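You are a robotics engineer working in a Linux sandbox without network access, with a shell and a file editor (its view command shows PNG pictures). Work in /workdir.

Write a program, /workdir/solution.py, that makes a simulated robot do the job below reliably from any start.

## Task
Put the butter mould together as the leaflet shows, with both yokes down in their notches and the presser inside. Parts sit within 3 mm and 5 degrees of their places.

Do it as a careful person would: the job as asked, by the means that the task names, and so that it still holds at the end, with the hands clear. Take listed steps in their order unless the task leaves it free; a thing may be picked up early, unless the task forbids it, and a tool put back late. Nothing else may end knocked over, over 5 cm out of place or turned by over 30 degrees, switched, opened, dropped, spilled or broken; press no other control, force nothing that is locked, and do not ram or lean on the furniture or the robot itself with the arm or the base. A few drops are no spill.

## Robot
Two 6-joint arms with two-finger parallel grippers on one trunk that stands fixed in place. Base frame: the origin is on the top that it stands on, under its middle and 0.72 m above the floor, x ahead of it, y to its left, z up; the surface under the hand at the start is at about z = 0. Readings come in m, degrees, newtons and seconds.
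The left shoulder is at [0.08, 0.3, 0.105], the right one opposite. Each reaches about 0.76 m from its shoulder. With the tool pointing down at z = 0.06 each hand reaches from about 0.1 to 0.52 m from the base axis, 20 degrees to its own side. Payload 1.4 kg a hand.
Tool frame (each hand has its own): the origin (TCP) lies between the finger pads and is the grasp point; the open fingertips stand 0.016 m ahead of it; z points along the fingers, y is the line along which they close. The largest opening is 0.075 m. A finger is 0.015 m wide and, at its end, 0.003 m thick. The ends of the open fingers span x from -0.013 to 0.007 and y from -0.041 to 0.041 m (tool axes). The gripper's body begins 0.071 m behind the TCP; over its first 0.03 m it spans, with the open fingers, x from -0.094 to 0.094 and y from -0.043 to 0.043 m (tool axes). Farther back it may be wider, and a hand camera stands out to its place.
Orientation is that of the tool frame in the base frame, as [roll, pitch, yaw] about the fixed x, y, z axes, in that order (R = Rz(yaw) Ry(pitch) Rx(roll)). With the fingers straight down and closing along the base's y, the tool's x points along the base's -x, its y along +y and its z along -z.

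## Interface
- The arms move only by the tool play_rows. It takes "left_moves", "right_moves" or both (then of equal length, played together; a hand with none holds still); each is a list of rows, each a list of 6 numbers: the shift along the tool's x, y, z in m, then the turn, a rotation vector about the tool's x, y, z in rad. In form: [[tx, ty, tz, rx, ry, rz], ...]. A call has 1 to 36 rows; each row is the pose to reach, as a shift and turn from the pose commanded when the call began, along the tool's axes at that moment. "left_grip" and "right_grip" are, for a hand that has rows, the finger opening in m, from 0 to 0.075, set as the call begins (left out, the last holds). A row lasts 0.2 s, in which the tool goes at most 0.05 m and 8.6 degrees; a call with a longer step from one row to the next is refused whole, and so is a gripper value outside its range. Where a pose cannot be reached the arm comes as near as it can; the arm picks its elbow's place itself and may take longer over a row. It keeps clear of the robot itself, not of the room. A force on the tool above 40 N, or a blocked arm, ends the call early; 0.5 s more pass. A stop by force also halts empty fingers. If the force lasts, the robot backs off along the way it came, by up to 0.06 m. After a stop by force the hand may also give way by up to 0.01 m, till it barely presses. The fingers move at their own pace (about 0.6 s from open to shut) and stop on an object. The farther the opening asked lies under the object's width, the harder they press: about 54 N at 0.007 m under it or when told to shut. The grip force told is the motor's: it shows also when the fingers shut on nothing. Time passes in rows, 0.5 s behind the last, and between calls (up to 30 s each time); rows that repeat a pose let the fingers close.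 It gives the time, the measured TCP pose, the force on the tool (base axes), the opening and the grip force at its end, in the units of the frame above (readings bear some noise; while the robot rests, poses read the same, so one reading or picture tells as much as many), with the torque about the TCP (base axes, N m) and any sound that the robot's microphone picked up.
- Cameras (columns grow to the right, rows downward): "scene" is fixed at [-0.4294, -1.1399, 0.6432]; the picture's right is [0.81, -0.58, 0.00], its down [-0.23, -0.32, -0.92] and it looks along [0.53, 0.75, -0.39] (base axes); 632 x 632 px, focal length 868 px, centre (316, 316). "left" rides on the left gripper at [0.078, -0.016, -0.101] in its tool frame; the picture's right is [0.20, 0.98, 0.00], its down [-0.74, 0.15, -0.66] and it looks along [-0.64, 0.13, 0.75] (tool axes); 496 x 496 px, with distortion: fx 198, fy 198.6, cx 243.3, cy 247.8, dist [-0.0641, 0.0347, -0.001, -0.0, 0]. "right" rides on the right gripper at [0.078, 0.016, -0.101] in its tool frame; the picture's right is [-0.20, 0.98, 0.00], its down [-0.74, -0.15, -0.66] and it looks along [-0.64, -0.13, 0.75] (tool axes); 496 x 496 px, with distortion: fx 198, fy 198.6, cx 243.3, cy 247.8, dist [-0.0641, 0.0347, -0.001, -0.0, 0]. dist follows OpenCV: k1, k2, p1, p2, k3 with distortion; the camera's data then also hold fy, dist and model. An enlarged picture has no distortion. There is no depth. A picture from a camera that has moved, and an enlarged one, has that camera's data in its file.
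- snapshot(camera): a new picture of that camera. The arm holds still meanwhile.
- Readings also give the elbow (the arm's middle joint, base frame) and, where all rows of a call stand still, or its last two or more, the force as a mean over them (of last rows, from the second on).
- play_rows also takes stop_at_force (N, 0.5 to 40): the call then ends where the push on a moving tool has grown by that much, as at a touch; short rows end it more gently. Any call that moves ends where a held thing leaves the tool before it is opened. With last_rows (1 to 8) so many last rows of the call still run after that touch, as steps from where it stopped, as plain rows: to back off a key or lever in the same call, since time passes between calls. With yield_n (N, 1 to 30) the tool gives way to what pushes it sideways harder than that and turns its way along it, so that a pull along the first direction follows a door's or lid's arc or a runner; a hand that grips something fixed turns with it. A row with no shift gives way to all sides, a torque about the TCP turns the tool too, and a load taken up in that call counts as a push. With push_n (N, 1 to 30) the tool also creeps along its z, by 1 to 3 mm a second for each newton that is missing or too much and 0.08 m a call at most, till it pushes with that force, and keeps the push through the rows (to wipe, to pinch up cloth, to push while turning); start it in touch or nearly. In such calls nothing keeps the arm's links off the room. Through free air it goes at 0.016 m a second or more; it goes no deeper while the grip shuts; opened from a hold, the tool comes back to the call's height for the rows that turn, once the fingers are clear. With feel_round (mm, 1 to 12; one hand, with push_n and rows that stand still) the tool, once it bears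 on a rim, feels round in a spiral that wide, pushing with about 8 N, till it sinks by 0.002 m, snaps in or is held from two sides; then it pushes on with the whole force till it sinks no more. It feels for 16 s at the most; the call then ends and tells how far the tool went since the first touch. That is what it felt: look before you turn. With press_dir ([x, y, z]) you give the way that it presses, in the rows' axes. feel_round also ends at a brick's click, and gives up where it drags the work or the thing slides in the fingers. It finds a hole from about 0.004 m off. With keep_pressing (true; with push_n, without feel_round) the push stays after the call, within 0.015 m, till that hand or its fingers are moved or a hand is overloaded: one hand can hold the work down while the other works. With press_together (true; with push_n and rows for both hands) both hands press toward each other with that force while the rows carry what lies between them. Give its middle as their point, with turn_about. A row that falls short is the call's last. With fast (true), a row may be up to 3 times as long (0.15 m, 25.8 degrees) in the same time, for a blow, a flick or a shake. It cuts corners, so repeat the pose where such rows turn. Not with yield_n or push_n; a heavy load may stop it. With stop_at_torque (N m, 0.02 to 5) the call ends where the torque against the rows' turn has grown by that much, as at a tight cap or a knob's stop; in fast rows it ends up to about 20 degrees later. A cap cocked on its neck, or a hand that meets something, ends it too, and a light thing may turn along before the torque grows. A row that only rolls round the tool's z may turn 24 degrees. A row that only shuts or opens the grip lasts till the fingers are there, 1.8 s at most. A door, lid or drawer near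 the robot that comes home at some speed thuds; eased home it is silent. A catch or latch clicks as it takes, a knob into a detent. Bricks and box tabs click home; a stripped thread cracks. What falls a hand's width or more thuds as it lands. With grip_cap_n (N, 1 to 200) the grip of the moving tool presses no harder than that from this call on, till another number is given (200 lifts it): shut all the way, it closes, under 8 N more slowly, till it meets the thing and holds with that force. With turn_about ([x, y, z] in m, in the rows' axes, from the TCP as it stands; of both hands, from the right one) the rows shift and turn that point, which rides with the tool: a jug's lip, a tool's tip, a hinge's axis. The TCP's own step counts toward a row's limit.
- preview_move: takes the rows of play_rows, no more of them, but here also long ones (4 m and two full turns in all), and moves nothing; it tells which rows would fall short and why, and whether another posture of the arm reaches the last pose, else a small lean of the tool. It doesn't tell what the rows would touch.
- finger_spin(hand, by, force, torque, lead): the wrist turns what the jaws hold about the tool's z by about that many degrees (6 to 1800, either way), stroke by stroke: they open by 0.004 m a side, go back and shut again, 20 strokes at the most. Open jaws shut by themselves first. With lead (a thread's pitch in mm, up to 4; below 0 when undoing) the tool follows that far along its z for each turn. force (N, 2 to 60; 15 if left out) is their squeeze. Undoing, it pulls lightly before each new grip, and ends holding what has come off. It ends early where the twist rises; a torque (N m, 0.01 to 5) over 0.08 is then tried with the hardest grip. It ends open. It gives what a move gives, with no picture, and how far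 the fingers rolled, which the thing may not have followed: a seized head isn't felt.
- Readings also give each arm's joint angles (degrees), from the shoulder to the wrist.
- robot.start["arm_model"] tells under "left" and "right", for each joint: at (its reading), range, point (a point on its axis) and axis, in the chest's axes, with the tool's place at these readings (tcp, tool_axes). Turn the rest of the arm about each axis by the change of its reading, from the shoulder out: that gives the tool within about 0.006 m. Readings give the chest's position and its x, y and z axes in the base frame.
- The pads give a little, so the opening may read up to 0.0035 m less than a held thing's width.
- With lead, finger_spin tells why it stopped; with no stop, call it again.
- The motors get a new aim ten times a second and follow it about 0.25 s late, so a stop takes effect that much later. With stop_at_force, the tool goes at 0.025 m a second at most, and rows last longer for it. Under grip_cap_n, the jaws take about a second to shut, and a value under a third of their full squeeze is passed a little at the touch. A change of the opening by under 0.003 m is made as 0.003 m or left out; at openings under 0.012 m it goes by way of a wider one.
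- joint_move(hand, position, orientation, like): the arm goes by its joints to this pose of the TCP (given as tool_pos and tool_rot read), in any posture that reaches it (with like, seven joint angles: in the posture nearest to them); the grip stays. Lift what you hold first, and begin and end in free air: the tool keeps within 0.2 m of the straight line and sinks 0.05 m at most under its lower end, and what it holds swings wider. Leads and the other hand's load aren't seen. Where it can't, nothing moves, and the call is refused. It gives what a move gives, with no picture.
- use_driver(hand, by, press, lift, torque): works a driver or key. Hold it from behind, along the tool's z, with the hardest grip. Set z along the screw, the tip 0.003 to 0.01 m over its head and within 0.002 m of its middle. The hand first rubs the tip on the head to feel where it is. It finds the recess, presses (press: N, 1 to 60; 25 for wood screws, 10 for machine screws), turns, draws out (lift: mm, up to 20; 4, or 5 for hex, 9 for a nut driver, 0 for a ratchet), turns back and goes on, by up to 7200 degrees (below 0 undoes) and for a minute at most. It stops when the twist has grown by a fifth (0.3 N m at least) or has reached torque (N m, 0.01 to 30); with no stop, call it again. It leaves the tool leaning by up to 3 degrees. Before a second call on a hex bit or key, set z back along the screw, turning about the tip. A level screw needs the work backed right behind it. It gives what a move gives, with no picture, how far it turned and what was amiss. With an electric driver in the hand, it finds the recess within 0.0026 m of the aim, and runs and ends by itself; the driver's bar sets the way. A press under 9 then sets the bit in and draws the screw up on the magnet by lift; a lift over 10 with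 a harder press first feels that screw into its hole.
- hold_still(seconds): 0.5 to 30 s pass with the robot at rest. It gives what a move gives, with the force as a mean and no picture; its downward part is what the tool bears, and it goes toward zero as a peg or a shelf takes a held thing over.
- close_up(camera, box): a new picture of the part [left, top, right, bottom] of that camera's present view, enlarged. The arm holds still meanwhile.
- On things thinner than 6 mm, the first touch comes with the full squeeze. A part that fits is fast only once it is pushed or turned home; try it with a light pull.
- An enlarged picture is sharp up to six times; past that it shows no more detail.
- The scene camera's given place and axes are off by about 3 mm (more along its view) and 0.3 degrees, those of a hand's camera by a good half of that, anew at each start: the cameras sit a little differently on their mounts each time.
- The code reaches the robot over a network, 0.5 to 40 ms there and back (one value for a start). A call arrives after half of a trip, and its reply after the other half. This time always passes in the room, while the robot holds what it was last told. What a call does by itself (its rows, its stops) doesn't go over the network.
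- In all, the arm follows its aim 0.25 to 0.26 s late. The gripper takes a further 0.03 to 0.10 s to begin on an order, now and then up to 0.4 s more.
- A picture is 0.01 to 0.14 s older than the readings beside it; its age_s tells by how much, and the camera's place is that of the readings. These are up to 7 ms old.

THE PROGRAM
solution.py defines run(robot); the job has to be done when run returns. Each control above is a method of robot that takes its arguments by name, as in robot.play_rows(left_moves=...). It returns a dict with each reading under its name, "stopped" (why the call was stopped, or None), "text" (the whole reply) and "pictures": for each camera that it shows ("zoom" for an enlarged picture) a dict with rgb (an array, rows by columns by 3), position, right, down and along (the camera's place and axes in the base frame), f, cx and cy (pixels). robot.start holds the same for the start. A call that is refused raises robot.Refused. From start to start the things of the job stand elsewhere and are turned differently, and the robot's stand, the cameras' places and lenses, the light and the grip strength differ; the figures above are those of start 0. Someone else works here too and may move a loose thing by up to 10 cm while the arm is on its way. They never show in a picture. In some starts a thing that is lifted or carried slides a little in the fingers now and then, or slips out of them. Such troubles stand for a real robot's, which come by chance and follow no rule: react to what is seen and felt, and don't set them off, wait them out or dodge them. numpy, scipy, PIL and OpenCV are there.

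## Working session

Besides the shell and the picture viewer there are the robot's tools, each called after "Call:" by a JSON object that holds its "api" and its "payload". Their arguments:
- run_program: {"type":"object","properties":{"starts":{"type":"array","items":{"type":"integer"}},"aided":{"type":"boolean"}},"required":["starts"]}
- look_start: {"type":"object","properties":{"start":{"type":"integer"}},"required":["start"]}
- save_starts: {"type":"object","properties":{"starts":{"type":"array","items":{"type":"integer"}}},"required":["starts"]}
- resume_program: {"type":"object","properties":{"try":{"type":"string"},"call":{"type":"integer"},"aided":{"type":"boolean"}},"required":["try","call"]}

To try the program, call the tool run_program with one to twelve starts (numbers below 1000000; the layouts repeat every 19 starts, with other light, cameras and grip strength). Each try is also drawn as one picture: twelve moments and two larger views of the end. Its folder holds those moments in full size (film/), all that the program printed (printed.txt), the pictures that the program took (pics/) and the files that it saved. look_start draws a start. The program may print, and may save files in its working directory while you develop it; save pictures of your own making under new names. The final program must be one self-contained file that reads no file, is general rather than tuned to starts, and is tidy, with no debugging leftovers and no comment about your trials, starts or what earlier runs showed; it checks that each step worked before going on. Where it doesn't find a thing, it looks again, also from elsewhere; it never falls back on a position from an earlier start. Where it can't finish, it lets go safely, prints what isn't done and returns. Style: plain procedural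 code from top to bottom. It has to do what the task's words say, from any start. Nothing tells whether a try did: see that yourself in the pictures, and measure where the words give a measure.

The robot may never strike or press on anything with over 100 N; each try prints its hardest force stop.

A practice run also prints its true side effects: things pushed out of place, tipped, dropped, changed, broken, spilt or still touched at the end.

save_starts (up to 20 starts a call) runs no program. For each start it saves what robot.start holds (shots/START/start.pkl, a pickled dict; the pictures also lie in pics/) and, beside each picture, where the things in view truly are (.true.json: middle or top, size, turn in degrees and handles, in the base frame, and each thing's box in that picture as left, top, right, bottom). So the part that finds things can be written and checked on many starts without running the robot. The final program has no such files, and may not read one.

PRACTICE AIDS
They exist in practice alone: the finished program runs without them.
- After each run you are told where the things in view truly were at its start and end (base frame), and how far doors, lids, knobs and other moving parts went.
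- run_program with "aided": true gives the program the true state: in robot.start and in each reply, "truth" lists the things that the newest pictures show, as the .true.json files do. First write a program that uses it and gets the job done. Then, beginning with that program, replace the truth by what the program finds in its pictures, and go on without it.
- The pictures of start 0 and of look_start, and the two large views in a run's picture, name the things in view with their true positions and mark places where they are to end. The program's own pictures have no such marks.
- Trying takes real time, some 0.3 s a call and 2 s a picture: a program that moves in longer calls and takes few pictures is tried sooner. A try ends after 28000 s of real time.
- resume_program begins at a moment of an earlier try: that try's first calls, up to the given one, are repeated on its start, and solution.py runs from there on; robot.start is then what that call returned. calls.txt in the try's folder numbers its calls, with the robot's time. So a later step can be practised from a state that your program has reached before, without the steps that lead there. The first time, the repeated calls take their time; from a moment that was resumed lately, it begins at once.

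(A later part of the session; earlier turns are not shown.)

```bash
cd /workdir; sed -n 1,360p src/b_vision.py
```

```text
# ------------------------------------------------------------------ belief
# The belief holds the poses of the things, for each camera the offsets of its
# arm's joints and a further slack of its pose, and one covariance over all of
# these. A thing that is on a hand or on the base has its pose in that frame.

CAMERAS = HANDS + ("scene",)
SLOT = {key: np.arange(6) + 6 * i for i, key in enumerate(
    [(camera, part) for camera in CAMERAS for part in ("offset", "slack")] + list(THINGS))}


def spread(x, y, z, about_x, about_y, about_z, frame=np.eye(4)):
    """Covariance of a twist with these deviations along and about the axes of a frame."""
    deviations = np.array([x * MM, y * MM, z * MM, about_x * DEG, about_y * DEG, about_z * DEG])
    axes = np.kron(np.eye(2), frame[:3, :3])
    axes[:3, 3:] = np.cross(frame[:3, 3], frame[:3, :3].T).T
    return axes @ np.diag(deviations ** 2) @ axes.T


def lying_spread(pose, shift, yaw):
    """Covariance, in its own axes, of a thing that may shift and turn on the bench."""
    level = np.eye(4)
    level[:3, :3] = pose[:3, :3].T
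    return spread(shift, shift, 0.02 * shift, 0.02 * yaw, 0.02 * yaw, yaw, level)


def held_spread(name, pose, shift):
    """Covariance, in its own axes, of a part that may slide in the fingers. The presser may also roll between them."""
    roll = shift if name == "presser" else 0.05
    return spread(shift, 0.05, shift, 0.5 * roll, 1.3 * shift, roll, inv(pose))


SLACK = spread(2, 2, 2, 0.35, 0.35, 0.35)


def new_belief(arms):
    belief = {"pose": {}, "on": {}, "cov": np.eye(6 * len(SLOT)) * 1e-10,
              "offset": {camera: np.zeros(6) for camera in CAMERAS},
              "slack": {camera: np.zeros(6) for camera in CAMERAS}}
    for hand, arm in arms.items():
        to_joints = inv(jacobian(arm, arm["q"]))
        widen(belief, (hand, "offset"),
              to_joints @ spread(9, 9, 7, 3, 3, 3) @ to_joints.T + np.eye(6) * (0.3 * DEG) ** 2)
        widen(belief, (hand, "slack"), SLACK)
    widen(belief, ("scene", "slack"), spread(3, 3, 5, 0.3, 0.3, 0.3))
    return belief


def widen(belief, key, cov):
    belief["cov"][np.ix_(SLOT[key], SLOT[key])] += cov


def fade(belief, key, kept, cov):
    """Keep only this share of what is known of an unknown; the rest has this covariance."""
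    belief["cov"][SLOT[key]] *= kept
    belief["cov"][:, SLOT[key]] *= kept
    widen(belief, key, (1 - kept ** 2) * cov)


def put(belief, name, pose, cov, on=None):
    belief["pose"][name] = pose
    belief["on"][name] = on
    fade(belief, name, 0, cov)


def corrected(belief, change):
    belief = copy.deepcopy(belief)
    for camera, part in itertools.product(CAMERAS, ("offset", "slack")):
        belief[part][camera] += change[SLOT[camera, part]]
    for name, pose in belief["pose"].items():
        belief["pose"][name] = pose @ pose_of(change[SLOT[name]])
    return belief


def standing(belief):
    """The poses in the robot's frame of the things that no hand holds."""
    return {name: belief["pose"]["base"] @ pose if belief["on"][name] else pose
            for name, pose in belief["pose"].items() if belief["on"][name] not in HANDS}


def true_tool(belief, arm, q):
    return tool_at(arm, q + belief["offset"][arm["hand"]]) @ pose_of(belief["slack"][arm["hand"]])


def motor_joints(belief, arm, tool):
    """What the joints have to read for the tool to be truly at these poses."""
    return joints_for(arm, tool @ inv(pose_of(belief["slack"][arm["hand"]]))) - belief["offset"][arm["hand"]]


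# ---------------------------------------------------------------- pictures

def camera_pose(picture):
    pose = np.eye(4)
    pose[:3, :3] = Rotation.from_matrix(np.transpose([picture[k] for k in ("right", "down", "along")])).as_matrix()
    pose[:3, 3] = picture["position"]
    return pose


def as_tones(logs):
    return np.stack([logs.mean(-1), logs[..., 0] - logs[..., 2]], -1)


def make_view(belief, camera, picture, arms):
    """A picture with its camera, its tones against the bench, and what the robot leaves open of it."""
    colours = cv2.GaussianBlur(picture["rgb"].astype(np.float32), (0, 0), 0.7) + 12
    arm = arms.get(camera)
    view = {"camera": camera, "arms": copy.deepcopy(arms), "colours": colours, "given": camera_pose(picture),
            "f": picture["f"], "centre": np.array([picture["cx"], picture["cy"]]) - 0.5}
    hidden = np.zeros(colours.shape[:2], np.uint8)
    if arm:
        view["arms"][camera]["q"] = joints_for(arm, view["given"] @ inv(arm["mount"]))
        palm = corners([[-0.1, 0.021], [-0.058, 0.058], [-0.13, -0.066]])
        for points in fingers(arm["width"]) + [palm]:
            paint(hidden, view, moved(inv(arm["mount"]), points))
        rays = pixel_rays(view, np.indices(hidden.shape)[::-1].reshape(2, -1).T) @ arm["mount"][:3, :3].T
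        hidden[(rays[:, 2] < -0.45 * rays[:, 0]).reshape(hidden.shape)] = 1
    for other in arms.values():
        if other is not arm:
            middles, radii = arm_balls(other, other["q"] + belief["offset"][other["hand"]], other["width"])
            middles = moved(from_world(belief, view), np.vstack([middles, other["foot"][:3, 3]]))
            for middle, radius in zip(middles, [*radii, 0.06]):
                if middle[2] > 0.1:
                    cv2.circle(hidden, project(view, middle).astype(int), int(radius * view["f"] / middle[2]), 1, -1)
    view["open"] = cv2.erode(1 - hidden, np.ones((7, 7), np.uint8), borderValue=0) > 0
    tones = as_tones(np.log(colours))
    grey = view["open"] & (np.abs(tones[..., 1]) < 0.2) & (np.abs(tones[..., 0] - 4.6) < 0.5)
    view["tones"] = tones - (np.median(tones[grey], 0) if grey.sum() > 500 else np.float32([4.65, 0]))
    return view


def from_world(belief, view):
    """The pose of the robot's frame in that of the view's camera."""
    arm = view["arms"].get(view["camera"])
    if arm:
        return inv(true_tool(belief, arm, arm["q"]) @ arm["mount"])
    return inv(view["given"] @ pose_of(belief["slack"][view["camera"]]))


def project(view, points):
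    return points[..., :2] / np.maximum(points[..., 2:], 0.01) * view["f"] + view["centre"]


def pixel_rays(view, pixels):
    return np.c_[(pixels - view["centre"]) / view["f"], np.ones(len(pixels))]


def paint(mask, view, points):
    if points[:, 2].max() > 0.02:
        cv2.fillConvexPoly(mask, cv2.convexHull(project(view, points).round().astype(np.int32)), 1)


def lookup(layer, pixels):
    """Values of a layer at pixels; outside it, those of its rim."""
    column = np.clip(pixels[..., 0] + 0.5, 0, layer.shape[1] - 1).astype(int)
    row = np.clip(pixels[..., 1] + 0.5, 0, layer.shape[0] - 1).astype(int)
    return layer[row, column]


def in_camera(belief, view):
    """The poses of the known things in the camera's frame, and the direction of up."""
    world = from_world(belief, view)
    poses = {name: world @ pose for name, pose in standing(belief).items()}
    for arm in view["arms"].values():
        if arm["load"]:
            poses[arm["load"]] = world @ true_tool(belief, arm, arm["q"]) @ belief["pose"][arm["load"]]
    return poses, world[:3, 2]


def cast(poses, up, rays):
    """For rays from the camera: how far the first thing is, in ray lengths, and its tone there."""
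    reach = np.full(len(rays), np.inf)
    tone = np.zeros((len(rays), 2))
    for name, pose in poses.items():
        shape = shape_of(name)
        eye = inv(pose)[:3, 3]
        pace = 1 / (rays @ pose[:3, :3] + 1e-12)
        ends = (shape["bounds"] - eye[:, None]) * pace[:, :, None]
        near = np.flatnonzero(ends.min(2).max(1).clip(0) < ends.max(2).min(1))
        ends = (shape["boxes"] - eye[:, None]) * pace[near, None, :, None]
        entries = ends.min(3)
        entry = entries.max(2)
        entry[(entry > ends.max(3).min(2)) | (entry < 0)] = np.inf
        first = entry.argmin(1)
        hit = entry.min(1) < reach[near]
        which = near[hit]
        axis = entries[hit, first[hit]].argmax(1)
        reach[which] = entry.min(1)[hit]
        lit = (-np.sign(pace[which, axis]) * (up @ pose[:3, :3])[axis]).clip(0)
        if name == "base" or name in IN_RACK:
            lit *= eye[2] + reach[which] / pace[which, 2] > 15 * MM
        top, upright, red = shape["tone"]
        tone[which] = np.c_[upright + (top - upright) * lit, np.full(len(which), red)]
    return reach, tone


def edge_points(pose, shape):
    """The edge samples of a shape in the frame of the camera that sees it at this pose."""
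    points = moved(pose, shape["points"])
    aside = np.cross(points, pose[:3, 2])
    return points + shape["radii"] * aside / norm(aside, axis=1, keepdims=True)


def visible_edges(belief, view, names):
    """The edge samples of these things that should show, with the step in tone across each."""
    poses, up = in_camera(belief, view)
    edges = {"name": [], "index": [], "step": [], "axis": [], "fellows": [], "own": []}
    for name in names:
        shape, pose = shape_of(name), poses[name]
        points = edge_points(pose, shape) + 0.1 * MM * shape["outward"] @ pose[:3, :3].T
        pixels = project(view, points)
        # The near half of what a hand holds lies before its fingers.
        own = (belief["on"][name] == view["camera"]) & (moved(belief["pose"][name], shape["points"])[:, 0] > 15 * MM)
        own &= ((pixels > 8) & (pixels < len(view["open"]) - 8)).all(1)
        index = np.flatnonzero((points[:, 2] > 0.03) & (own | lookup(view["open"], pixels)))
        index = index[cast(poses, up, points[index])[0] > 1]
        pixels, normals, _ = edge_geometry(view, pose, shape, index)
        step = np.zeros((len(index), 2))
        for shown, scene in ((True, poses), (False, {name: pose})):
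            rows = lookup(view["open"], pixels) == shown
            for way in BOTH:
                step[rows] += way * cast(scene, up, pixel_rays(view, (pixels + way * 1.3 * normals)[rows]))[1]
        strong = norm(step, axis=1) > np.where(shape["radii"][index, 0], 0.4, 0.25)
        index = index[strong]
        edges["name"] += [name] * len(index)
        edges["index"] += list(index)
        edges["step"] += list(step[strong])
        edges["axis"] += list(shape["along"][index].argmax(1))
        edges["fellows"] += list(np.bincount(shape["edge"][index])[shape["edge"][index]])
        edges["own"] += list(own[index])
    return {key: np.array(values) for key, values in edges.items()}


def edge_geometry(view, pose, shape, index):
    """Pixels and normals of edge samples, and how a shift of the sample moves it along the normal."""
    points = edge_points(pose, shape)[index]
    pixels = project(view, points)
    along = project(view, points + MM * shape["along"][index] @ pose[:3, :3].T) - pixels
    normals = along[:, ::-1] * [1, -1] / (norm(along, axis=1, keepdims=True) + 1e-9)
    depth = np.maximum(points[:, 2:], 0.01)
    return pixels, normals, np.c_[normals, -(normals * points[:, :2] / depth).sum(1)] * view["f"] / depth


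def linearise(belief, view, edges):
    """Pixels and normals of the edges, and their motion along the normals with each unknown."""
    poses, _ = in_camera(belief, view)
    count, camera = len(edges["name"]), view["camera"]
    carrier = inv(view["arms"][camera]["mount"]) if camera in HANDS else np.eye(4)
    pixels, normals, slope = np.zeros((count, 2)), np.zeros((count, 2)), np.zeros((count, 6 * len(SLOT)))
    for name in np.unique(edges["name"]):
        rows = np.flatnonzero(edges["name"] == name)
        shape, pose, index = shape_of(name), poses[name], edges["index"][rows]
        pixels[rows], normals[rows], pull = edge_geometry(view, pose, shape, index)
        movers = [(name, pose, 1), ((camera, "slack"), carrier, -1)]
        on = belief["on"][name]
        if on:
            movers.append(((on, "slack") if on in HANDS else on, pose @ inv(belief["pose"][name]), 1))
        for key, frame, sign in movers:
            along = sign * pull @ frame[:3, :3]
            lever = moved(inv(frame) @ pose, shape["points"][index])
            slope[np.ix_(rows, SLOT[key])] += np.c_[along, np.cross(lever, along)]
    for hand, arm in view["arms"].items():
        slope[:, SLOT[hand, "offset"]] = slope[:, SLOT[hand, "slack"]] @ jacobian(arm, arm["q"])
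    return pixels, normals, slope


def profiles(view, edges, pixels, normals, reach):
    """Along each normal, every half pixel within reach: the gradient in the expected direction."""
    offsets = np.arange(-2 * reach - 1, 2 * reach + 2) / 2
    line = pixels[:, None] + offsets[:, None] * normals[:, None]
    colours = 0
    for aside in (-1.2, 0, 1.2):
        spots = (line + aside * (normals[:, ::-1] * [1, -1])[:, None]).astype(np.float32)
        colours += cv2.remap(view["colours"], spots, None, cv2.INTER_CUBIC, borderMode=cv2.BORDER_REPLICATE)
    # A logarithm would shift an edge toward its dark side, so short profiles are only scaled.
    tones = as_tones(np.log(colours.clip(1)) if reach > 5 else colours / colours.mean(1, keepdims=True))
    direction = edges["step"] * [0.7, 1]
    direction /= norm(direction, axis=1, keepdims=True)
    shown = lookup(view["open"], line[:, 1:-1]) | edges["own"][:, None]
    return ((tones[:, 2:] - tones[:, :-2]) * direction[:, None]).sum(2) * shown


def ridges(gradient):
    return (gradient > 0.02) & (gradient >= maximum_filter1d(gradient, 5, axis=1))


def rough_change(belief, view, edges, rows, unknowns, rng):
    """Search some unknowns, within their covariance, for the change that best lays these edges on the picture's."""
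    change = np.zeros(6 * len(SLOT))
    if len(rows) < 25:
        return change
    rows = rng.permutation(rows)[:350]
    edges = {key: values[rows] for key, values in edges.items()}
    pixels, normals, slope = linearise(belief, view, edges)
    root = np.linalg.cholesky(belief["cov"][np.ix_(unknowns, unknowns)] + 1e-12 * np.eye(len(unknowns)))
    slope = slope[:, unknowns] @ root
    doubt = np.percentile(norm(slope, axis=1), 80)
    if doubt < 0.8:
        return change
    reach = int(min(4 * doubt + 4, 70))
    gradient = profiles(view, edges, pixels, normals, reach)
    marks = ridges(gradient) * (gradient / 0.07).clip(0, 1)
    marks[:, [0, -1]] = 0
    tries = rng.normal(size=(2500, len(unknowns))) * 1.2
    tries[0] = 0
    for scatter in (0.45, 0.28, 0.17, 0.1, 0.06, 0.04):
        blur = 2 * max(0.7, 0.8 * scatter * doubt)
        worth = (gaussian_filter1d(marks, blur, axis=1) * blur * 2.5).clip(0, 1).astype(np.float32)
        bins = (2 * (tries @ slope.T + reach) + 0.5).clip(0, 4 * reach).astype(int)
        score = worth[np.arange(len(rows)), bins].mean(1) - 1.4 * (tries ** 2).sum(1) / len(rows)
        best = tries[np.argsort(-score)[:30]]
        tries = np.vstack([best, np.zeros(len(unknowns)),
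                           np.repeat(best, 25, 0) + scatter * rng.normal(size=(750, len(unknowns)))])
    change[unknowns] = root @ best[0]
    return change


def nearest_ridges(view, edges, pixels, normals, reach):
    """How far along its normal each edge lies in the picture, and how clearly it shows."""
    gradient = profiles(view, edges, pixels, normals, reach + 1)
    offsets = np.arange(-2 * reach - 2, 2 * reach + 3) / 2
    worth = ridges(gradient) * gradient.clip(0, 0.15) * np.exp(-(offsets / reach) ** 2)
    peak = worth[:, 1:-1].argmax(1) + 1
    before, top, after = (gradient[np.arange(len(peak)), peak + i] for i in (-1, 0, 1))
    fine = (0.25 * (before - after) / np.minimum(before - 2 * top + after, -1e-6)).clip(-0.5, 0.5)
    return offsets[peak] + fine, (top / 0.06).clip(0, 1) * (worth[:, 1:-1].max(1) > 0)


def share_found(found, axes):
    """The share of a thing's edges that were found; less if those of one direction are mostly missing."""
    by_axis = [found[axes == axis].mean() + 0.3 for axis in range(3) if (axes == axis).sum() >= 20]
    return min([found.sum() / max(len(found), 1)] + by_axis)


def match(prior, view, names, rng, guess=0):
    """The belief after matching these things to the view, and for each: edges in view, and the share found.

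    The search begins with the offsets of the camera's arm changed by guess.
    """
    nothing = copy.deepcopy(prior), {name: (0, 0.0) for name in names}
    unknowns = np.r_[SLOT[view["camera"], "offset"], SLOT[view["camera"], "slack"]]
    change = np.zeros(6 * len(SLOT))
    change[unknowns[:6]] = guess
    edges = visible_edges(corrected(prior, change), view, names)
    if len(edges["name"]) < 10:
        return nothing
    rows = np.flatnonzero([prior["on"][name] not in HANDS for name in edges["name"]])
    change += rough_change(corrected(prior, change), view, edges, rows, unknowns, rng)
    edges = visible_edges(corrected(prior, change), view, names)
    for name in sorted(names):
        rows = np.flatnonzero([name in (other, prior["on"][other]) for other in edges["name"]])
        on = prior["on"][name]
        unknowns = np.r_[SLOT[name], SLOT[on, "slack"]] if on in HANDS and on != view["camera"] else SLOT[name]
        change += rough_change(corrected(prior, change), view, edges, rows, unknowns, rng)

    stiffness = inv(prior["cov"])
    for step, reach in enumerate((4, 3, 3, 2, 2, 2, 2)):
        belief = corrected(prior, change)
        if step in (0, 3):
            edges = visible_edges(belief, view, names)
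```

```bash
cd /workdir; sed -n 361,700p src/b_vision.py
```

```text
            if len(edges["name"]) < 10:
                return nothing
        pixels, normals, slope = linearise(belief, view, edges)
        offset, clear = nearest_ridges(view, edges, pixels, normals, reach)
        # The samples of one edge share most of their error. The bevels of a part
        # close to the lens, and the leaflet's print, pass for their edges.
        blur = np.where(edges["own"], 2, 1) * np.where(edges["name"] == "leaflet", 2.2, 1)
        weight = clear / (1 + (3.5 * offset / reach) ** 2) / (0.4 + 0.1 * edges["fellows"]) / blur ** 4
        total = stiffness + slope.T @ (slope * weight[:, None])
        change += np.linalg.solve(total, slope.T @ (weight * offset) - stiffness @ change)
    belief = corrected(prior, change)
    belief["cov"] = (inv(total) + inv(total).T) / 2
    found = (np.abs(offset) < np.where(edges["own"], 1.7, 1)) & (clear > 0.5)
    each = {name: edges["name"] == name for name in names}
    return belief, {name: (rows.sum(), share_found(found[rows], edges["axis"][rows])) for name, rows in each.items()}


def group_of(belief, name):
    """The things that go together under this name, with their poses in its frame."""
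    return {name: np.eye(4), **{other: pose for other, pose in belief["pose"].items() if belief["on"][other] == name}}


def tally(seen, names):
    """How many edge samples of these things are in view, and the share of them found."""
    count = sum(seen[name][0] for name in names)
    return count, sum(seen[name][0] * seen[name][1] for name in names) / max(count, 1)


def loosened(belief, names, slid=0):
    """The belief with room for these things to have been pushed, or to have slid about so many mm in the fingers."""
    belief = copy.deepcopy(belief)
    for name in names:
        pose = belief["pose"][name]
        if belief["on"][name]:
            belief["pose"][name] = pose = pose @ at(z=-slid)
            widen(belief, name, held_spread(name, pose, 5))
        else:
            widen(belief, name, lying_spread(pose, 10, 6) + spread(0, 0, 0, 4 * (kind_of(name) in ("side", "end")), 0, 0))
    return belief


def best_match(state, view, names):
    """The best of several matches. The camera of an arm whose errors are not yet known gets more of them."""
    prior, camera, rng = state["belief"], view["camera"], state["rng"]
    slot = SLOT[camera, "offset"]
    attempts, enough = (3, 0.7) if camera in state["trusted"] else (12, 0.85)
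    best, best_share, guess = None, -1, 0
    for attempt in range(attempts):
        belief, seen = match(prior, view, names, rng, guess)
        count, share = tally(seen, set(names) - {"leaflet"})
        if share > best_share:
            best, best_share = (belief, seen), share
        if best_share > enough or count == 0:
            break
        if attempt % 2:
            guess = 0.7 * rng.multivariate_normal(np.zeros(6), prior["cov"][np.ix_(slot, slot)])
        else:
            guess = best[0]["offset"][camera] - prior["offset"][camera]
    return best


def update(state, view):
    """Take a view into the belief, and note in it which things it confirms and which it contradicts."""
    prior, camera = state["belief"], view["camera"]
    names = [name for name in prior["pose"] if name != "leaflet" or not state["surveyed"]]

    def share(seen, name):
        return tally(seen, group_of(prior, name))[1]

    def below(limit, count):
        return [name for name in names if tally(seen, group_of(prior, name))[0] >= count and share(seen, name) < limit]

    belief, seen = best_match(state, view, names)
    count, overall = tally(seen, set(names) - {"leaflet"})
    if count > 200 and overall > 0.8:
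        state["trusted"].add(camera)
    if camera not in state["trusted"]:
        view.update(seen=seen, confirms=set(), denies=set())
        return
    unchanged = prior
    for slid in (0, 9, 18, 27):
        doubtful = [name for name in below(0.6 if slid else 0.7, 35) if name not in FIXED
                    and (prior["on"][name] in HANDS or prior["on"][name] is None and not slid)]
        if doubtful:
            again = match(loosened(unchanged, doubtful, slid), view, names, state["rng"])[1]
            shifted = [name for name in doubtful if again[name][0] >= 25 and share(again, name) > max(
                share(seen, name) + 0.15, 0.5 if prior["on"][name] and not slid else 0.7)]
            if shifted:
                prior = loosened(unchanged, shifted, slid)
                belief, seen = match(prior, view, names, state["rng"])
    astray = {member for name in below(0.5, 20) for member in group_of(prior, name)}
    if astray:
        belief, again = match(prior, view, [name for name in names if name not in astray], state["rng"])
        seen.update(again)
    state["belief"] = belief
    view.update(seen=seen, confirms={name for name in names if name not in astray and seen[name][0] >= 25},
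                denies={name for name in astray if seen[name][0] >= 40})


# ------------------------------------------------------------------ search

def outline_pairs(group, rest, face, margin):
    """Points just inside and just outside the faces of a resting group that look this way, and their tones."""
    inner, outer, tones = [], [], []
    for member, pose in group.items():
        shape, pose = shape_of(member), rest @ pose
        points, outward = moved(pose, shape["points"]), shape["outward"] @ pose[:3, :3].T
        rim = outward @ face > 0.5
        rim &= points @ face > (points[rim] @ face).max() - 3 * MM
        for along in shape["along"].T:
            index = np.flatnonzero(rim & (along > 0))
            index = index[np.linspace(0, len(index) - 1, min(len(index), 14)).astype(int)]
            flat = (outward[index] - face) * margin
            inner += list(points[index] - flat)
            outer += list(points[index] + flat)
            tones += [shape["tone"][::2]] * len(index)
    return np.array(inner), np.array(outer), np.array(tones)


def explained(belief, view, but=()):
    """The pixels that known things cover."""
    mask = np.zeros(view["open"].shape, np.uint8)
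    for name, pose in in_camera(belief, view)[0].items():
        if name not in but:
            for box in shape_of(name)["boxes"]:
                paint(mask, view, moved(pose, corners(box)))
    return mask > 0


def likely_poses(belief, view, group, rest):
    """The poses on the bench at which the view best shows the outline of a resting group of things."""
    world = from_world(belief, view)
    free = view["open"] & ~explained(belief, view, group)
    layers = np.dstack([cv2.GaussianBlur(view["tones"], (0, 0), 0.8), free]).astype(np.float32)
    if "leaflet" in group:
        inner, outer, tones = outline_pairs(group, rest, rest[:3, 2], 9 * MM)
        spots, yaws = corners([np.arange(0.36, 0.7, 0.01), np.arange(-0.7, 0.7, 0.01), [0]]), np.arange(-36, 37, 3)
    else:
        inner, outer, tones = outline_pairs(group, rest, np.eye(3)[2], 3.5 * MM)
        spots, yaws = corners([np.arange(0.04, 0.66, 0.005), np.arange(-0.8, 0.8, 0.005), [0]]), np.arange(-88, 89, 4)
        middle = lookup(layers, project(view, moved(world, spots + [0, 0, inner[:, 2].min()])))
        spots = spots[(middle[:, 1] > 0.25) & (middle[:, 2] > 0)][:30000]
    if len(spots) == 0:
        return []
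    origins = moved(world, spots).astype(np.float32)[:, None]
    score = np.zeros((len(yaws), len(spots)))
    for i, yaw in enumerate(yaws):
        axes = (world @ turn(z=yaw))[:3, :3].T
        a, b = (cv2.remap(layers, project(view, origins + points @ axes).astype(np.float32), None, cv2.INTER_NEAREST)
                for points in (inner, outer))
        suits = (np.abs(a[..., 0] - tones[:, 0]) < 0.55) & (np.abs(a[..., 1] - tones[:, 1]) < 0.35) & (a[..., 2] > 0)
        score[i] = (suits * ((a - b)[..., :2].max(2) / 0.2).clip(0, 1)).mean(1)
    poses = []
    while len(poses) < 4 and score.max() > 0.3:
        i, j = np.unravel_index(score.argmax(), score.shape)
        poses.append(at(*spots[j] / MM) @ turn(z=yaws[i]) @ rest)
        score[np.ix_(np.abs((yaws - yaws[i] + 90) % 180 - 90) < 20, norm(spots - spots[j], axis=1) < 0.018)] = 0
    return poses


def tone_share(belief, view, name, box):
    """The share of what should show of a thing, within a box in its frame, that has about its tone in the view."""
    poses, up = in_camera(belief, view)
    rays = moved(poses[name], np.random.default_rng(0).uniform(*box.T, size=(400, 3)))
    reach, tone = cast(poses, up, rays)
    mine = np.isfinite(reach) & (cast({name: poses[name]}, up, rays)[0] <= reach) & lookup(view["open"], project(view, rays))
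    error = np.abs(lookup(view["tones"], project(view, rays[mine])) - tone[mine])
    return (error < [0.6, 0.35]).all(1).sum() / max(mine.sum(), 40)


def fringe_share(belief, view, names):
    """The share of the pixels right around these things that show wood which is not accounted for."""
    near, known = (cv2.dilate(explained(belief, view, but).astype(np.uint8), np.ones((size, size))) > 0
                   for but, size in ((set(THINGS) - set(names), 13), ((), 5)))
    return (near & ~known & view["open"] & (view["tones"][..., 1] > 0.35)).sum() / max((near & ~known).sum(), 1)


def search_upright(state, view, name):
    """Seek an upright thing all over a view, and take it into the belief if it is there."""
    best, best_share = None, 0.55 if name == "leaflet" else 0.68
    rest = LEAFLET_LEAN if name == "leaflet" else levelled(state["belief"]["pose"].get(name, np.eye(4)), 0)
    group = {**group_of(state["belief"], name), **IN_RACK.get(name, {})}
    for pose in likely_poses(state["belief"], view, group, at(*-rest[:3, 3] / MM) @ rest):
        trial = copy.deepcopy(state["belief"])
        for member, local in group.items():
            if trial["on"].get(member) != "base":
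                put(trial, member, pose @ local, lying_spread(pose @ local, 10, 3))
        trial, seen = match(trial, view, list(group), state["rng"])
        count, share = tally(seen, group)
        expected = sum(len(shape_of(member)["points"]) for member in group)
        if (share > best_share and count > 0.2 * expected and fringe_share(trial, view, group) < 0.2
                and tone_share(trial, view, name, shape_of(name)["bounds"]) > 0.65):
            best, best_share = trial, share
    if best:
        state["belief"] = best
    return best is not None


def forget(belief, name):
    for member in [*group_of(belief, name), *IN_RACK.get(name, {})]:
        belief["pose"].pop(member, None)
        belief["on"].pop(member, None)


def relief_cells(points):
    return (points[..., :2] + [0, 0.85]) / (2 * MM)


def relief(belief):
    """A map of how high the known things stand over the bench."""
    heights = np.zeros((850, 330), np.float32)
    for name, pose in standing(belief).items():
        for box in shape_of(name)["boxes"] if name != "leaflet" else ():
            points = moved(pose, corners(box))
            outline = cv2.convexHull(relief_cells(points).round().astype(np.int32))
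            heights = np.maximum(heights, cv2.fillConvexPoly(heights * 0, outline, points[:, 2].max()))
    return cv2.erode(heights, np.ones((3, 3)))


def rested(shape, poses, heights):
    """Poses raised or lowered to touch what is under them. They may sink as deep as the slot of a rack."""
    points = moved(poses, shape["faces"][0, :200])
    rise = (lookup(heights, relief_cells(points)) - points[..., 2]).max(1)
    poses[:, 2, 3] += np.maximum(np.clip(0, rise - 11 * MM, rise + MM), -moved(poses, shape["skin"])[..., 2].min(1))
    return poses


def misfit(tones, expected):
    return (((tones - expected) / np.float32([0.35, 0.17])) ** 2).sum(-1)


def add_backdrop(belief, view):
    """Note for each pixel of a view what the known things put there: how badly they explain it, its depth and its spot."""
    view["world"] = from_world(belief, view)
    camera = inv(view["world"])
    rays = pixel_rays(view, np.indices(view["open"].shape)[::-1].reshape(2, -1).T)
    depth, expected = cast(*in_camera(belief, view), rays)
    tones = view["tones"].reshape(-1, 2)
    bench = np.isinf(depth)
    expected[bench, 0] = tones[bench, 0]
    depth[bench] = -camera[2, 3] / (rays[bench] @ camera[2, :3]).clip(None, -0.01)
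    view["spots"] = moved(camera, rays * depth[:, None]).reshape(*view["open"].shape, 3)
    spots = view["spots"].reshape(-1, 3)
    shown = view["open"].ravel() & (expected[:, 1] != SHAPES["leaflet"]["tone"][2]) & within(WORKSPACE, spots)
    if belief["on"].get("end 1") == belief["on"].get("end 2") == "base":
        shown &= ~within(HOLLOW, moved(inv(belief["pose"]["base"]), spots))
    layers = np.c_[tones, misfit(tones, expected).clip(0, 4), depth * shown]
    view["backdrop"] = np.float32(layers.reshape(*view["open"].shape, 4))


def cover(shape, poses, view, count=400):
    """How much better a part at each of these poses explains a view than its backdrop does."""
    top, upright, red = shape["tone"]
    points, normals = shape["faces"][:, :count]
    bright = upright + (top - upright) * (poses[:, 2, :3] @ normals.T).clip(0)
    poses = np.float32(view["world"] @ poses)
    points, normals = moved(poses, points), normals @ poses[:, :3, :3].swapaxes(1, 2)
    facing = (-(normals * points).sum(2) / norm(points, axis=2)).clip(0)
    seen = cv2.remap(view["backdrop"], np.float32(project(view, points)), None, cv2.INTER_NEAREST)
    gain = seen[..., 2] - misfit(seen[..., :2], np.dstack([bright, np.full_like(bright, red)])).clip(0, 6)
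    return (gain * facing * (points[..., 2] < seen[..., 3] + 5 * MM)).mean(1)


def tumbled_poses(shape, view, heights, near, rng):
    """The poses near a spot, lying or leaning in any way, in which a part best covers what a view leaves unexplained."""
    top, upright, red = shape["tone"]
    _, _, unexplained, depth = view["backdrop"].transpose(2, 0, 1)
    likely = (unexplained - misfit(view["tones"], [(top + upright) / 2, red]) > 1.5) & (depth > 0)
    likely &= norm((view["spots"] - near)[..., :2], axis=2) < 0.3
    spots = view["spots"][cv2.erode(likely.astype(np.uint8), np.ones((3, 3))) > 0]
    if len(spots) < 60:
        return []
    count, children = 6000, 30
    askew = pose_of(np.c_[np.zeros((count, 3)), rng.normal(size=(count, 3)) * 14 * DEG])
    askew[:, :3, :3] @= rng.choice(Rotation.create_group("O").as_matrix(), count)
    poses = spin(2, rng.uniform(0, 2 * np.pi, count)) @ askew
    poses[:, :2, 3] = rng.choice(spots, count)[:, :2] + rng.normal(size=(count, 2)) * 12 * MM
    poses = rested(shape, poses @ inv(shape["middle"]), heights)
    poses = poses[np.argsort(-cover(shape, poses, view, 120))[:40]]
    for scatter in (14, 12, 10, 8, 6, 5, 4, 3, 2, 2):
        size = len(poses) * children, 6
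        steps = rng.normal(size=size) * (rng.random(size) < 0.6) * scatter * ([MM] * 3 + [DEG] * 3)
        steps[::children] = 0
        poses = np.repeat(poses, children, 0) @ shape["middle"] @ pose_of(steps) @ inv(shape["middle"])
        score = cover(shape, rested(shape, poses, heights), view)
        best = score.reshape(-1, children).argmax(1) + np.arange(0, len(poses), children)
        best = best[np.argsort(-score[best])[:len(best) * 7 // 8]]
        poses = poses[best]
    return list(poses[score[best] > 0.3][:5])


def matched_at(belief, view, name, pose, rng):
    """The belief with a part matched to a view from about this pose, the edges in view and the share of them found."""
    middle = shape_of(name)["middle"]
    for _ in range(2):
        trial = copy.deepcopy(belief)
        put(trial, name, pose, spread(7, 7, 7, 7, 7, 7, middle))
        trial, seen = match(trial, view, [name], rng)
        pose = trial["pose"][name]
    resting = squared(name, pose)
    if norm(twist_of(inv(resting @ middle) @ pose @ middle) / ([8 * MM] * 3 + [9 * DEG] * 3)) < 1:
        square = copy.deepcopy(belief)
        put(square, name, resting, lying_spread(resting, 8, 4))
        square, again = match(square, view, [name], rng)
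        if again[name][1] > seen[name][1] - 0.06:
            return square, *again[name]
    return trial, *seen[name]


def search_tumbled(state, view, name):
    """Seek a part, however it lies, and take it into the belief if it is there.

    Where something only resembles it, that is noted as the place to look at next.
    """
    shape, rng = shape_of(name), state["rng"]
    belief = copy.deepcopy(state["belief"])
    forget(belief, name)
    add_backdrop(belief, view)
    poses = tumbled_poses(shape, view, relief(belief), state["near"][name], rng)
    best, best_worth = None, 0
    for pose in poses + [alike for pose in poses for alike in look_alikes(name, pose)]:
        trial, count, share = matched_at(belief, view, name, pose, rng)
        shown, covered = count / len(shape["points"]), cover(shape, trial["pose"][name][None], view)[0]
        worth = shown * (share - 0.65) + 0.2 * covered
        if share > 0.8 and shown > 0.25 and covered > 0.45 and worth > best_worth:
            best, best_worth = trial, worth
    if best is None:
        if poses:
            state["hint"][name] = (poses[0] @ shape["middle"])[:3, 3]
        return False
    state["belief"] = best
    return True
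```

```bash
cd /workdir; cat src/c_motion.py src/e_job.py
```

```text
# ------------------------------------------------------------------ motion
# An arm's "q" is what its joints read and its "aim" what they are told. A
# joint only moves once its aim leads it by its friction's worth.

FRICTION = np.array([0.38, 1.4, 0.85, 0.62, 0.75, 0.6]) * DEG
STIFFNESS = np.array([80, 80, 80, 10, 10, 10])


def tool_reading(reply, hand):
    return at(*np.divide(reply[hand + "_tool_pos"], MM)) @ turn(*reply[hand + "_tool_rot"])


def take_readings(arm, reply):
    arm["q"] = joints_for(arm, tool_reading(reply, arm["hand"]))
    arm["width"] = reply[arm["hand"] + "_grip_width"]


def new_arm(start, hand):
    foot = np.array(start["arm_model"][hand]["point"][0]) * [1, 1, 0] + start["chest position"]
    arm = {"hand": hand, "foot": at(*foot / MM), "load": None,
           "lag": {1: FRICTION.copy(), -1: FRICTION.copy()},
           "mount": inv(tool_reading(start, hand)) @ camera_pose(start["pictures"][hand])}
    take_readings(arm, start)
    arm["pictured"] = arm["q"]
    return arm


def anchor(state, arm):
    """Aim the arm at the pose that it has, so that its aim is known."""
    arm["aim"] = arm["q"].clip(JOINT_LOW, JOINT_HIGH)
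    tool = tool_at(arm, arm["aim"])
    angles = Rotation.from_matrix(tool[:3, :3]).as_euler("xyz", degrees=True)
    take_readings(arm, state["robot"].joint_move(hand=arm["hand"], position=tool[:3, 3].tolist(),
                                                 orientation=angles.tolist()))


def stepped(arm, path, pace):
    """A path of joint angles after its first, in steps no longer than this share of a row's limit."""
    steps = []
    for a, b in zip(path[:-1], path[1:]):
        tools = tool_at(arm, np.linspace(a, b, 9))
        twists = 8 * twist_of(inv(tools[:-1]) @ tools[1:])
        rows = max(norm(twists[:, :3], axis=1).max() / 0.047, norm(twists[:, 3:], axis=1).max() / (8 * DEG))
        steps += list(np.linspace(a, b, int(rows / pace) + 2)[1:])
    return np.array(steps)


def holds(arm):
    """Whether the fingers stand as far apart as what they took is thick."""
    return abs(arm["width"] + MM - arm["thickness"]) < 4 * MM


def held_pose(state, arm):
    """Where the part in the hand is, in the robot's frame."""
    return true_tool(state["belief"], arm, arm["q"]) @ state["belief"]["pose"][arm["load"]]


def play(state, arm, aims, opening=None):
    """Send the aim through these joint angles, a row each."""
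    hand = arm["hand"]
    aims = stepped(arm, [arm["aim"], *np.clip(aims, JOINT_LOW, JOINT_HIGH)], 1)
    grip = {} if opening is None else {hand + "_grip": float(opening)}
    for first in range(0, len(aims), 36):
        part = aims[first:first + 36]
        rows = twist_of(inv(tool_at(arm, arm["aim"])) @ tool_at(arm, part))
        reply = state["robot"].play_rows(**{hand + "_moves": rows.tolist()}, **grip)
        arm["aim"] = part[-1]
        take_readings(arm, reply)
        if reply["stopped"] or "short" in reply["text"]:
            anchor(state, arm)
        name = arm["load"]
        if name and not holds(arm):
            state["near"][name] = held_pose(state, arm)[:3, 3]
            forget(state["belief"], name)
            state["lost"].add(name)
            arm["load"] = None
            raise Setback(f"{name} has left the fingers")
        if reply["stopped"]:
            raise Setback(f"the {hand} arm was stopped: {reply['stopped']}")


def leading(arm, path):
    """The aims that take the joints along a path in spite of their friction."""
    way = (np.diff([arm["q"], *path], axis=0) / (0.04 * DEG)).clip(-1, 1)
    return path + way * np.where(way > 0, arm["lag"][1], arm["lag"][-1])


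def glide(state, arm, path, pace, opening=None):
    """Move through free air along a path of joint angles, and learn how far the joints trail their aim."""
    path = stepped(arm, [arm["q"], *path], pace)
    aims = leading(arm, path)
    play(state, arm, [*aims, aims[-1]], opening)
    stretch = path[-1] - path[max(len(path) - 4, 0)]
    for way, lag in arm["lag"].items():
        moving = (way * stretch > 1.2 * DEG) & (way * (aims[-1] - path[-1]) > 0)
        lag += 0.3 * moving * ((way * (arm["aim"] - arm["q"])).clip(0, 2.2 * FRICTION) - lag)


def settle(state, arm, tool, point, tolerance):
    """Bring the tool to a pose by small moves of the joints that are worth it.

    The tolerance holds for a frame that is fixed to the tool. Gives the error that is left there, in tolerances.
    """
    tolerance = np.array(tolerance) * ([MM] * 3 + [DEG] * 3)
    for moves_left in range(4, -1, -1):
        error = twist_of(inv(true_tool(state["belief"], arm, arm["q"]) @ point) @ tool @ point) / tolerance
        if np.abs(error).max() < 1 or not moves_left:
            break
        slope = jacobian(arm, arm["q"], point) / tolerance[:, None]
        scatter = (norm(slope, axis=0) * 0.22 * FRICTION) ** 2
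        room = JOINT_LOW - arm["q"], JOINT_HIGH - arm["q"]
        options = []
        for moving in itertools.product((0, 1), repeat=6):
            change = (np.linalg.lstsq(slope * moving, error, rcond=None)[0] * moving).clip(*room)
            options.append((norm(slope @ change - error) ** 2 + scatter @ moving, tuple(change)))
        change = np.array(min(options)[1])
        if not change.any():
            break
        aim = leading(arm, [arm["q"] + change])[0]
        play(state, arm, [*np.linspace(arm["aim"], aim, 4)[1:], aim])
    return np.abs(error).max()


def set_fingers(state, arm, opening):
    play(state, arm, [arm["aim"]] * 4, opening)


def relax(state, arm):
    """Take the strain off what the hand holds or touches."""
    play(state, arm, np.linspace(arm["aim"], arm["q"], 4)[1:])


def pressing(arm, q, point):
    """How far the joints have to be led for each newton that a point fixed to the tool presses down."""
    return -(tool_at(arm, q) @ point)[2, :3] @ jacobian(arm, q, point)[:3] / STIFFNESS


def frame_around(state, camera, spot):
    """The part of a camera's picture that shows the surroundings of a spot, or else all of it."""
    lens, arm = state["lenses"][camera], state["arms"].get(camera)
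    size = np.array(lens["rgb"].shape[1::-1])
    if spot is not None:
        pose = true_tool(state["belief"], arm, arm["q"]) @ arm["mount"] if arm else camera_pose(lens)
        x, y, depth = moved(inv(pose), spot[None])[0]
        half = min(0.16 * lens["f"] / max(depth, 0.01), size.min() / 2)
        middle = (np.array([x, y]) * lens["f"] / max(depth, 0.01) + [lens["cx"], lens["cy"]]).clip(half, size - half)
        return [int(v) for v in (*middle - half, *middle + half)]
    return [0, 0, int(size[0]), int(size[1])]


def look(state, camera, spot=None):
    """Take a picture into the belief, allowing for what may have changed since the last one."""
    belief = state["belief"]
    picture = state["robot"].close_up(camera=camera, box=frame_around(state, camera, spot))["pictures"]["zoom"]
    for hand, arm in state["arms"].items():
        kept = np.exp(-0.05 - norm(arm["q"] - arm["pictured"]) / (60 * DEG))
        belief["slack"][hand] *= kept
        fade(belief, (hand, "slack"), kept, SLACK)
        arm["pictured"] = arm["q"]
    for name, pose in belief["pose"].items():
        if belief["on"][name] in HANDS:
            widen(belief, name, held_spread(name, pose, 0.2))
        elif name in seated(state, "side"):
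            widen(belief, name, spread(0, 0, 0, 0.3, 0, 0))
        elif belief["on"][name] is None and name not in FIXED:
            widen(belief, name, lying_spread(pose, 0.3, 0.2))
    view = make_view(belief, camera, picture, state["arms"])
    update(state, view)
    # In the mould the presser's plate lies in shadow, so its knob has to show that it is there.
    if seated(state, "presser") and tone_share(state["belief"], view, "presser", KNOB) > 0.75:
        view["confirms"].add("presser")
    loose = [name for name in THINGS if state["belief"]["on"].get(name) is None]
    state["lost"] = (state["lost"] | view["denies"] & set(loose) - set(FIXED)) - view["confirms"]
    for name, pose in standing(state["belief"]).items():
        if name not in state["lost"]:
            state["near"][name] = (pose @ shape_of(name)["middle"])[:3, 3]
    for name in loose:
        search = search_tumbled if state["surveyed"] and name != "base" else search_upright
        if name in state["lost"] and camera in state["trusted"] and search(state, view, name):
            state["lost"].remove(name)
            state["near"][name] = (state["belief"]["pose"][name] @ shape_of(name)["middle"])[:3, 3]
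    return view


# ------------------------------------------------------------------ survey

SOUGHT = ("base", "side rack", "end rack", "leaflet", "presser", "yoke 1", "yoke 2")
STATIONS = ([("scene", 0)] + [(hand, outward) for hand in HANDS for outward in (-50, -15, 25)]
            + [(hand, outward) for hand in HANDS for outward in (-70, -32, 5, 50)])


def raised_joints(arm, outward):
    """The hand high above the bench, swung out to its own side by this many degrees."""
    return np.array([outward * np.sign(arm["foot"][1, 3]), -5, 92, 82, 0, 0]) * DEG


def travel(state, arm, goal, opening=None):
    if not np.isfinite(goal).all():
        raise Setback(f"the {arm['hand']} arm does not reach")
    path = route(state, arm, goal, max(arm["width"], opening or 0))
    glide(state, arm, path, 0.55 if arm["load"] else 0.8, opening)


def swing(state, arm, outward):
    goal = raised_joints(arm, outward)
    if norm(arm["q"] - goal) < 10 * DEG:
        return
    if state["surveyed"]:
        travel(state, arm, goal)
    else:
        glide(state, arm, [np.r_[arm["q"][0], goal[1:]], goal], 0.8)


def parking(lens, arm):
    """The outward swing, well out of the way, at which the arm hides least of the bench from the scene camera."""
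    sights = corners([np.linspace(0.15, 0.5, 8), np.linspace(-0.55, 0.35, 19), [0.03]]) - lens["position"]
    sights /= norm(sights, axis=1, keepdims=True)

    def hidden(outward):
        middles, radii = arm_balls(arm, raised_joints(arm, outward), 0.05)
        return (norm(np.cross(sights[:, None], middles - lens["position"]), axis=2) < radii).any(1).mean()

    return min((70, 85, 100, 110), key=lambda outward: hidden(outward) + outward / 2000)


def park(state, but=None):
    for hand, arm in state["arms"].items():
        if hand != but:
            swing(state, arm, parking(state["lenses"]["scene"], arm))


def visit(state, camera, outward):
    park(state, camera)
    if camera in HANDS:
        swing(state, state["arms"][camera], outward + state["setbacks"] * state["rng"].uniform(-2, 2))
    return look(state, camera)


def survey(state):
    """Look over the bench afresh, from the scene camera and from both hands, till the hands have seen all its things."""
    state.update(belief=new_belief(state["arms"]), lost=set(SOUGHT), trusted={"scene"}, bare=False, covered=False)
    unseen = set(SOUGHT) - {"leaflet"}
    for count, (camera, outward) in enumerate(STATIONS, 1):
        view = visit(state, camera, outward)
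        if camera in state["trusted"] - {"scene"}:
            unseen -= view["confirms"]
            note_bench(state, view)
        for name in unseen & view["denies"] & (state["lost"] | set(FIXED)):
            forget(state["belief"], name)
            state["lost"].add(name)
        if camera not in state["trusted"] or "leaflet" in state["lost"]:
            look(state, "scene")
        if count >= 7 and not unseen and "leaflet" not in state["lost"] and state["trusted"] >= set(HANDS):
            state["surveyed"] = True
            return
    raise Setback("the things on the bench were not all found")


def overlook(state, spot):
    """Look down on a spot from one of the sides that a hand can get to."""
    tools = np.array([at(*spot[:2] / MM, 190) @ turn(y=180 + tilt, z=about) @ at(back) for about, tilt, back in
                      itertools.product(range(0, 360, 30), (-15, 0, 15), (-20, 50))])
    costs = {hand: path_cost(state, arm, tools[:, None], 0.075) + 2 * state["rng"].random(len(tools))
             for hand, arm in state["arms"].items()}
    hand = min(HANDS, key=lambda hand: costs[hand].min())
    if not np.isfinite(costs[hand].min()):
        return look(state, "scene", spot)
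    park(state, hand)
    travel(state, state["arms"][hand], motor_joints(state["belief"], state["arms"][hand], tools[costs[hand].argmin()]))
    return look(state, hand)


def seek(state, name):
    """Look for a thing from above where it was last or seems to be, and from all around, till a view bears it out."""
    state["hint"].pop(name, None)
    for station in [None, STATIONS[0], None, None, *STATIONS[1:7], None, None, *STATIONS[7:], None, None]:
        if name not in state["lost"]:
            view = overlook(state, state["near"][name])
        elif station:
            view = visit(state, *station)
        else:
            hint = state["hint"].pop(name, None)
            view = overlook(state, state["near"][name] if hint is None else hint)
            if hint is not None:
                state["hint"].pop(name, None)
        if name in view["confirms"]:
            return
    raise Setback(f"{name} is not found")
```

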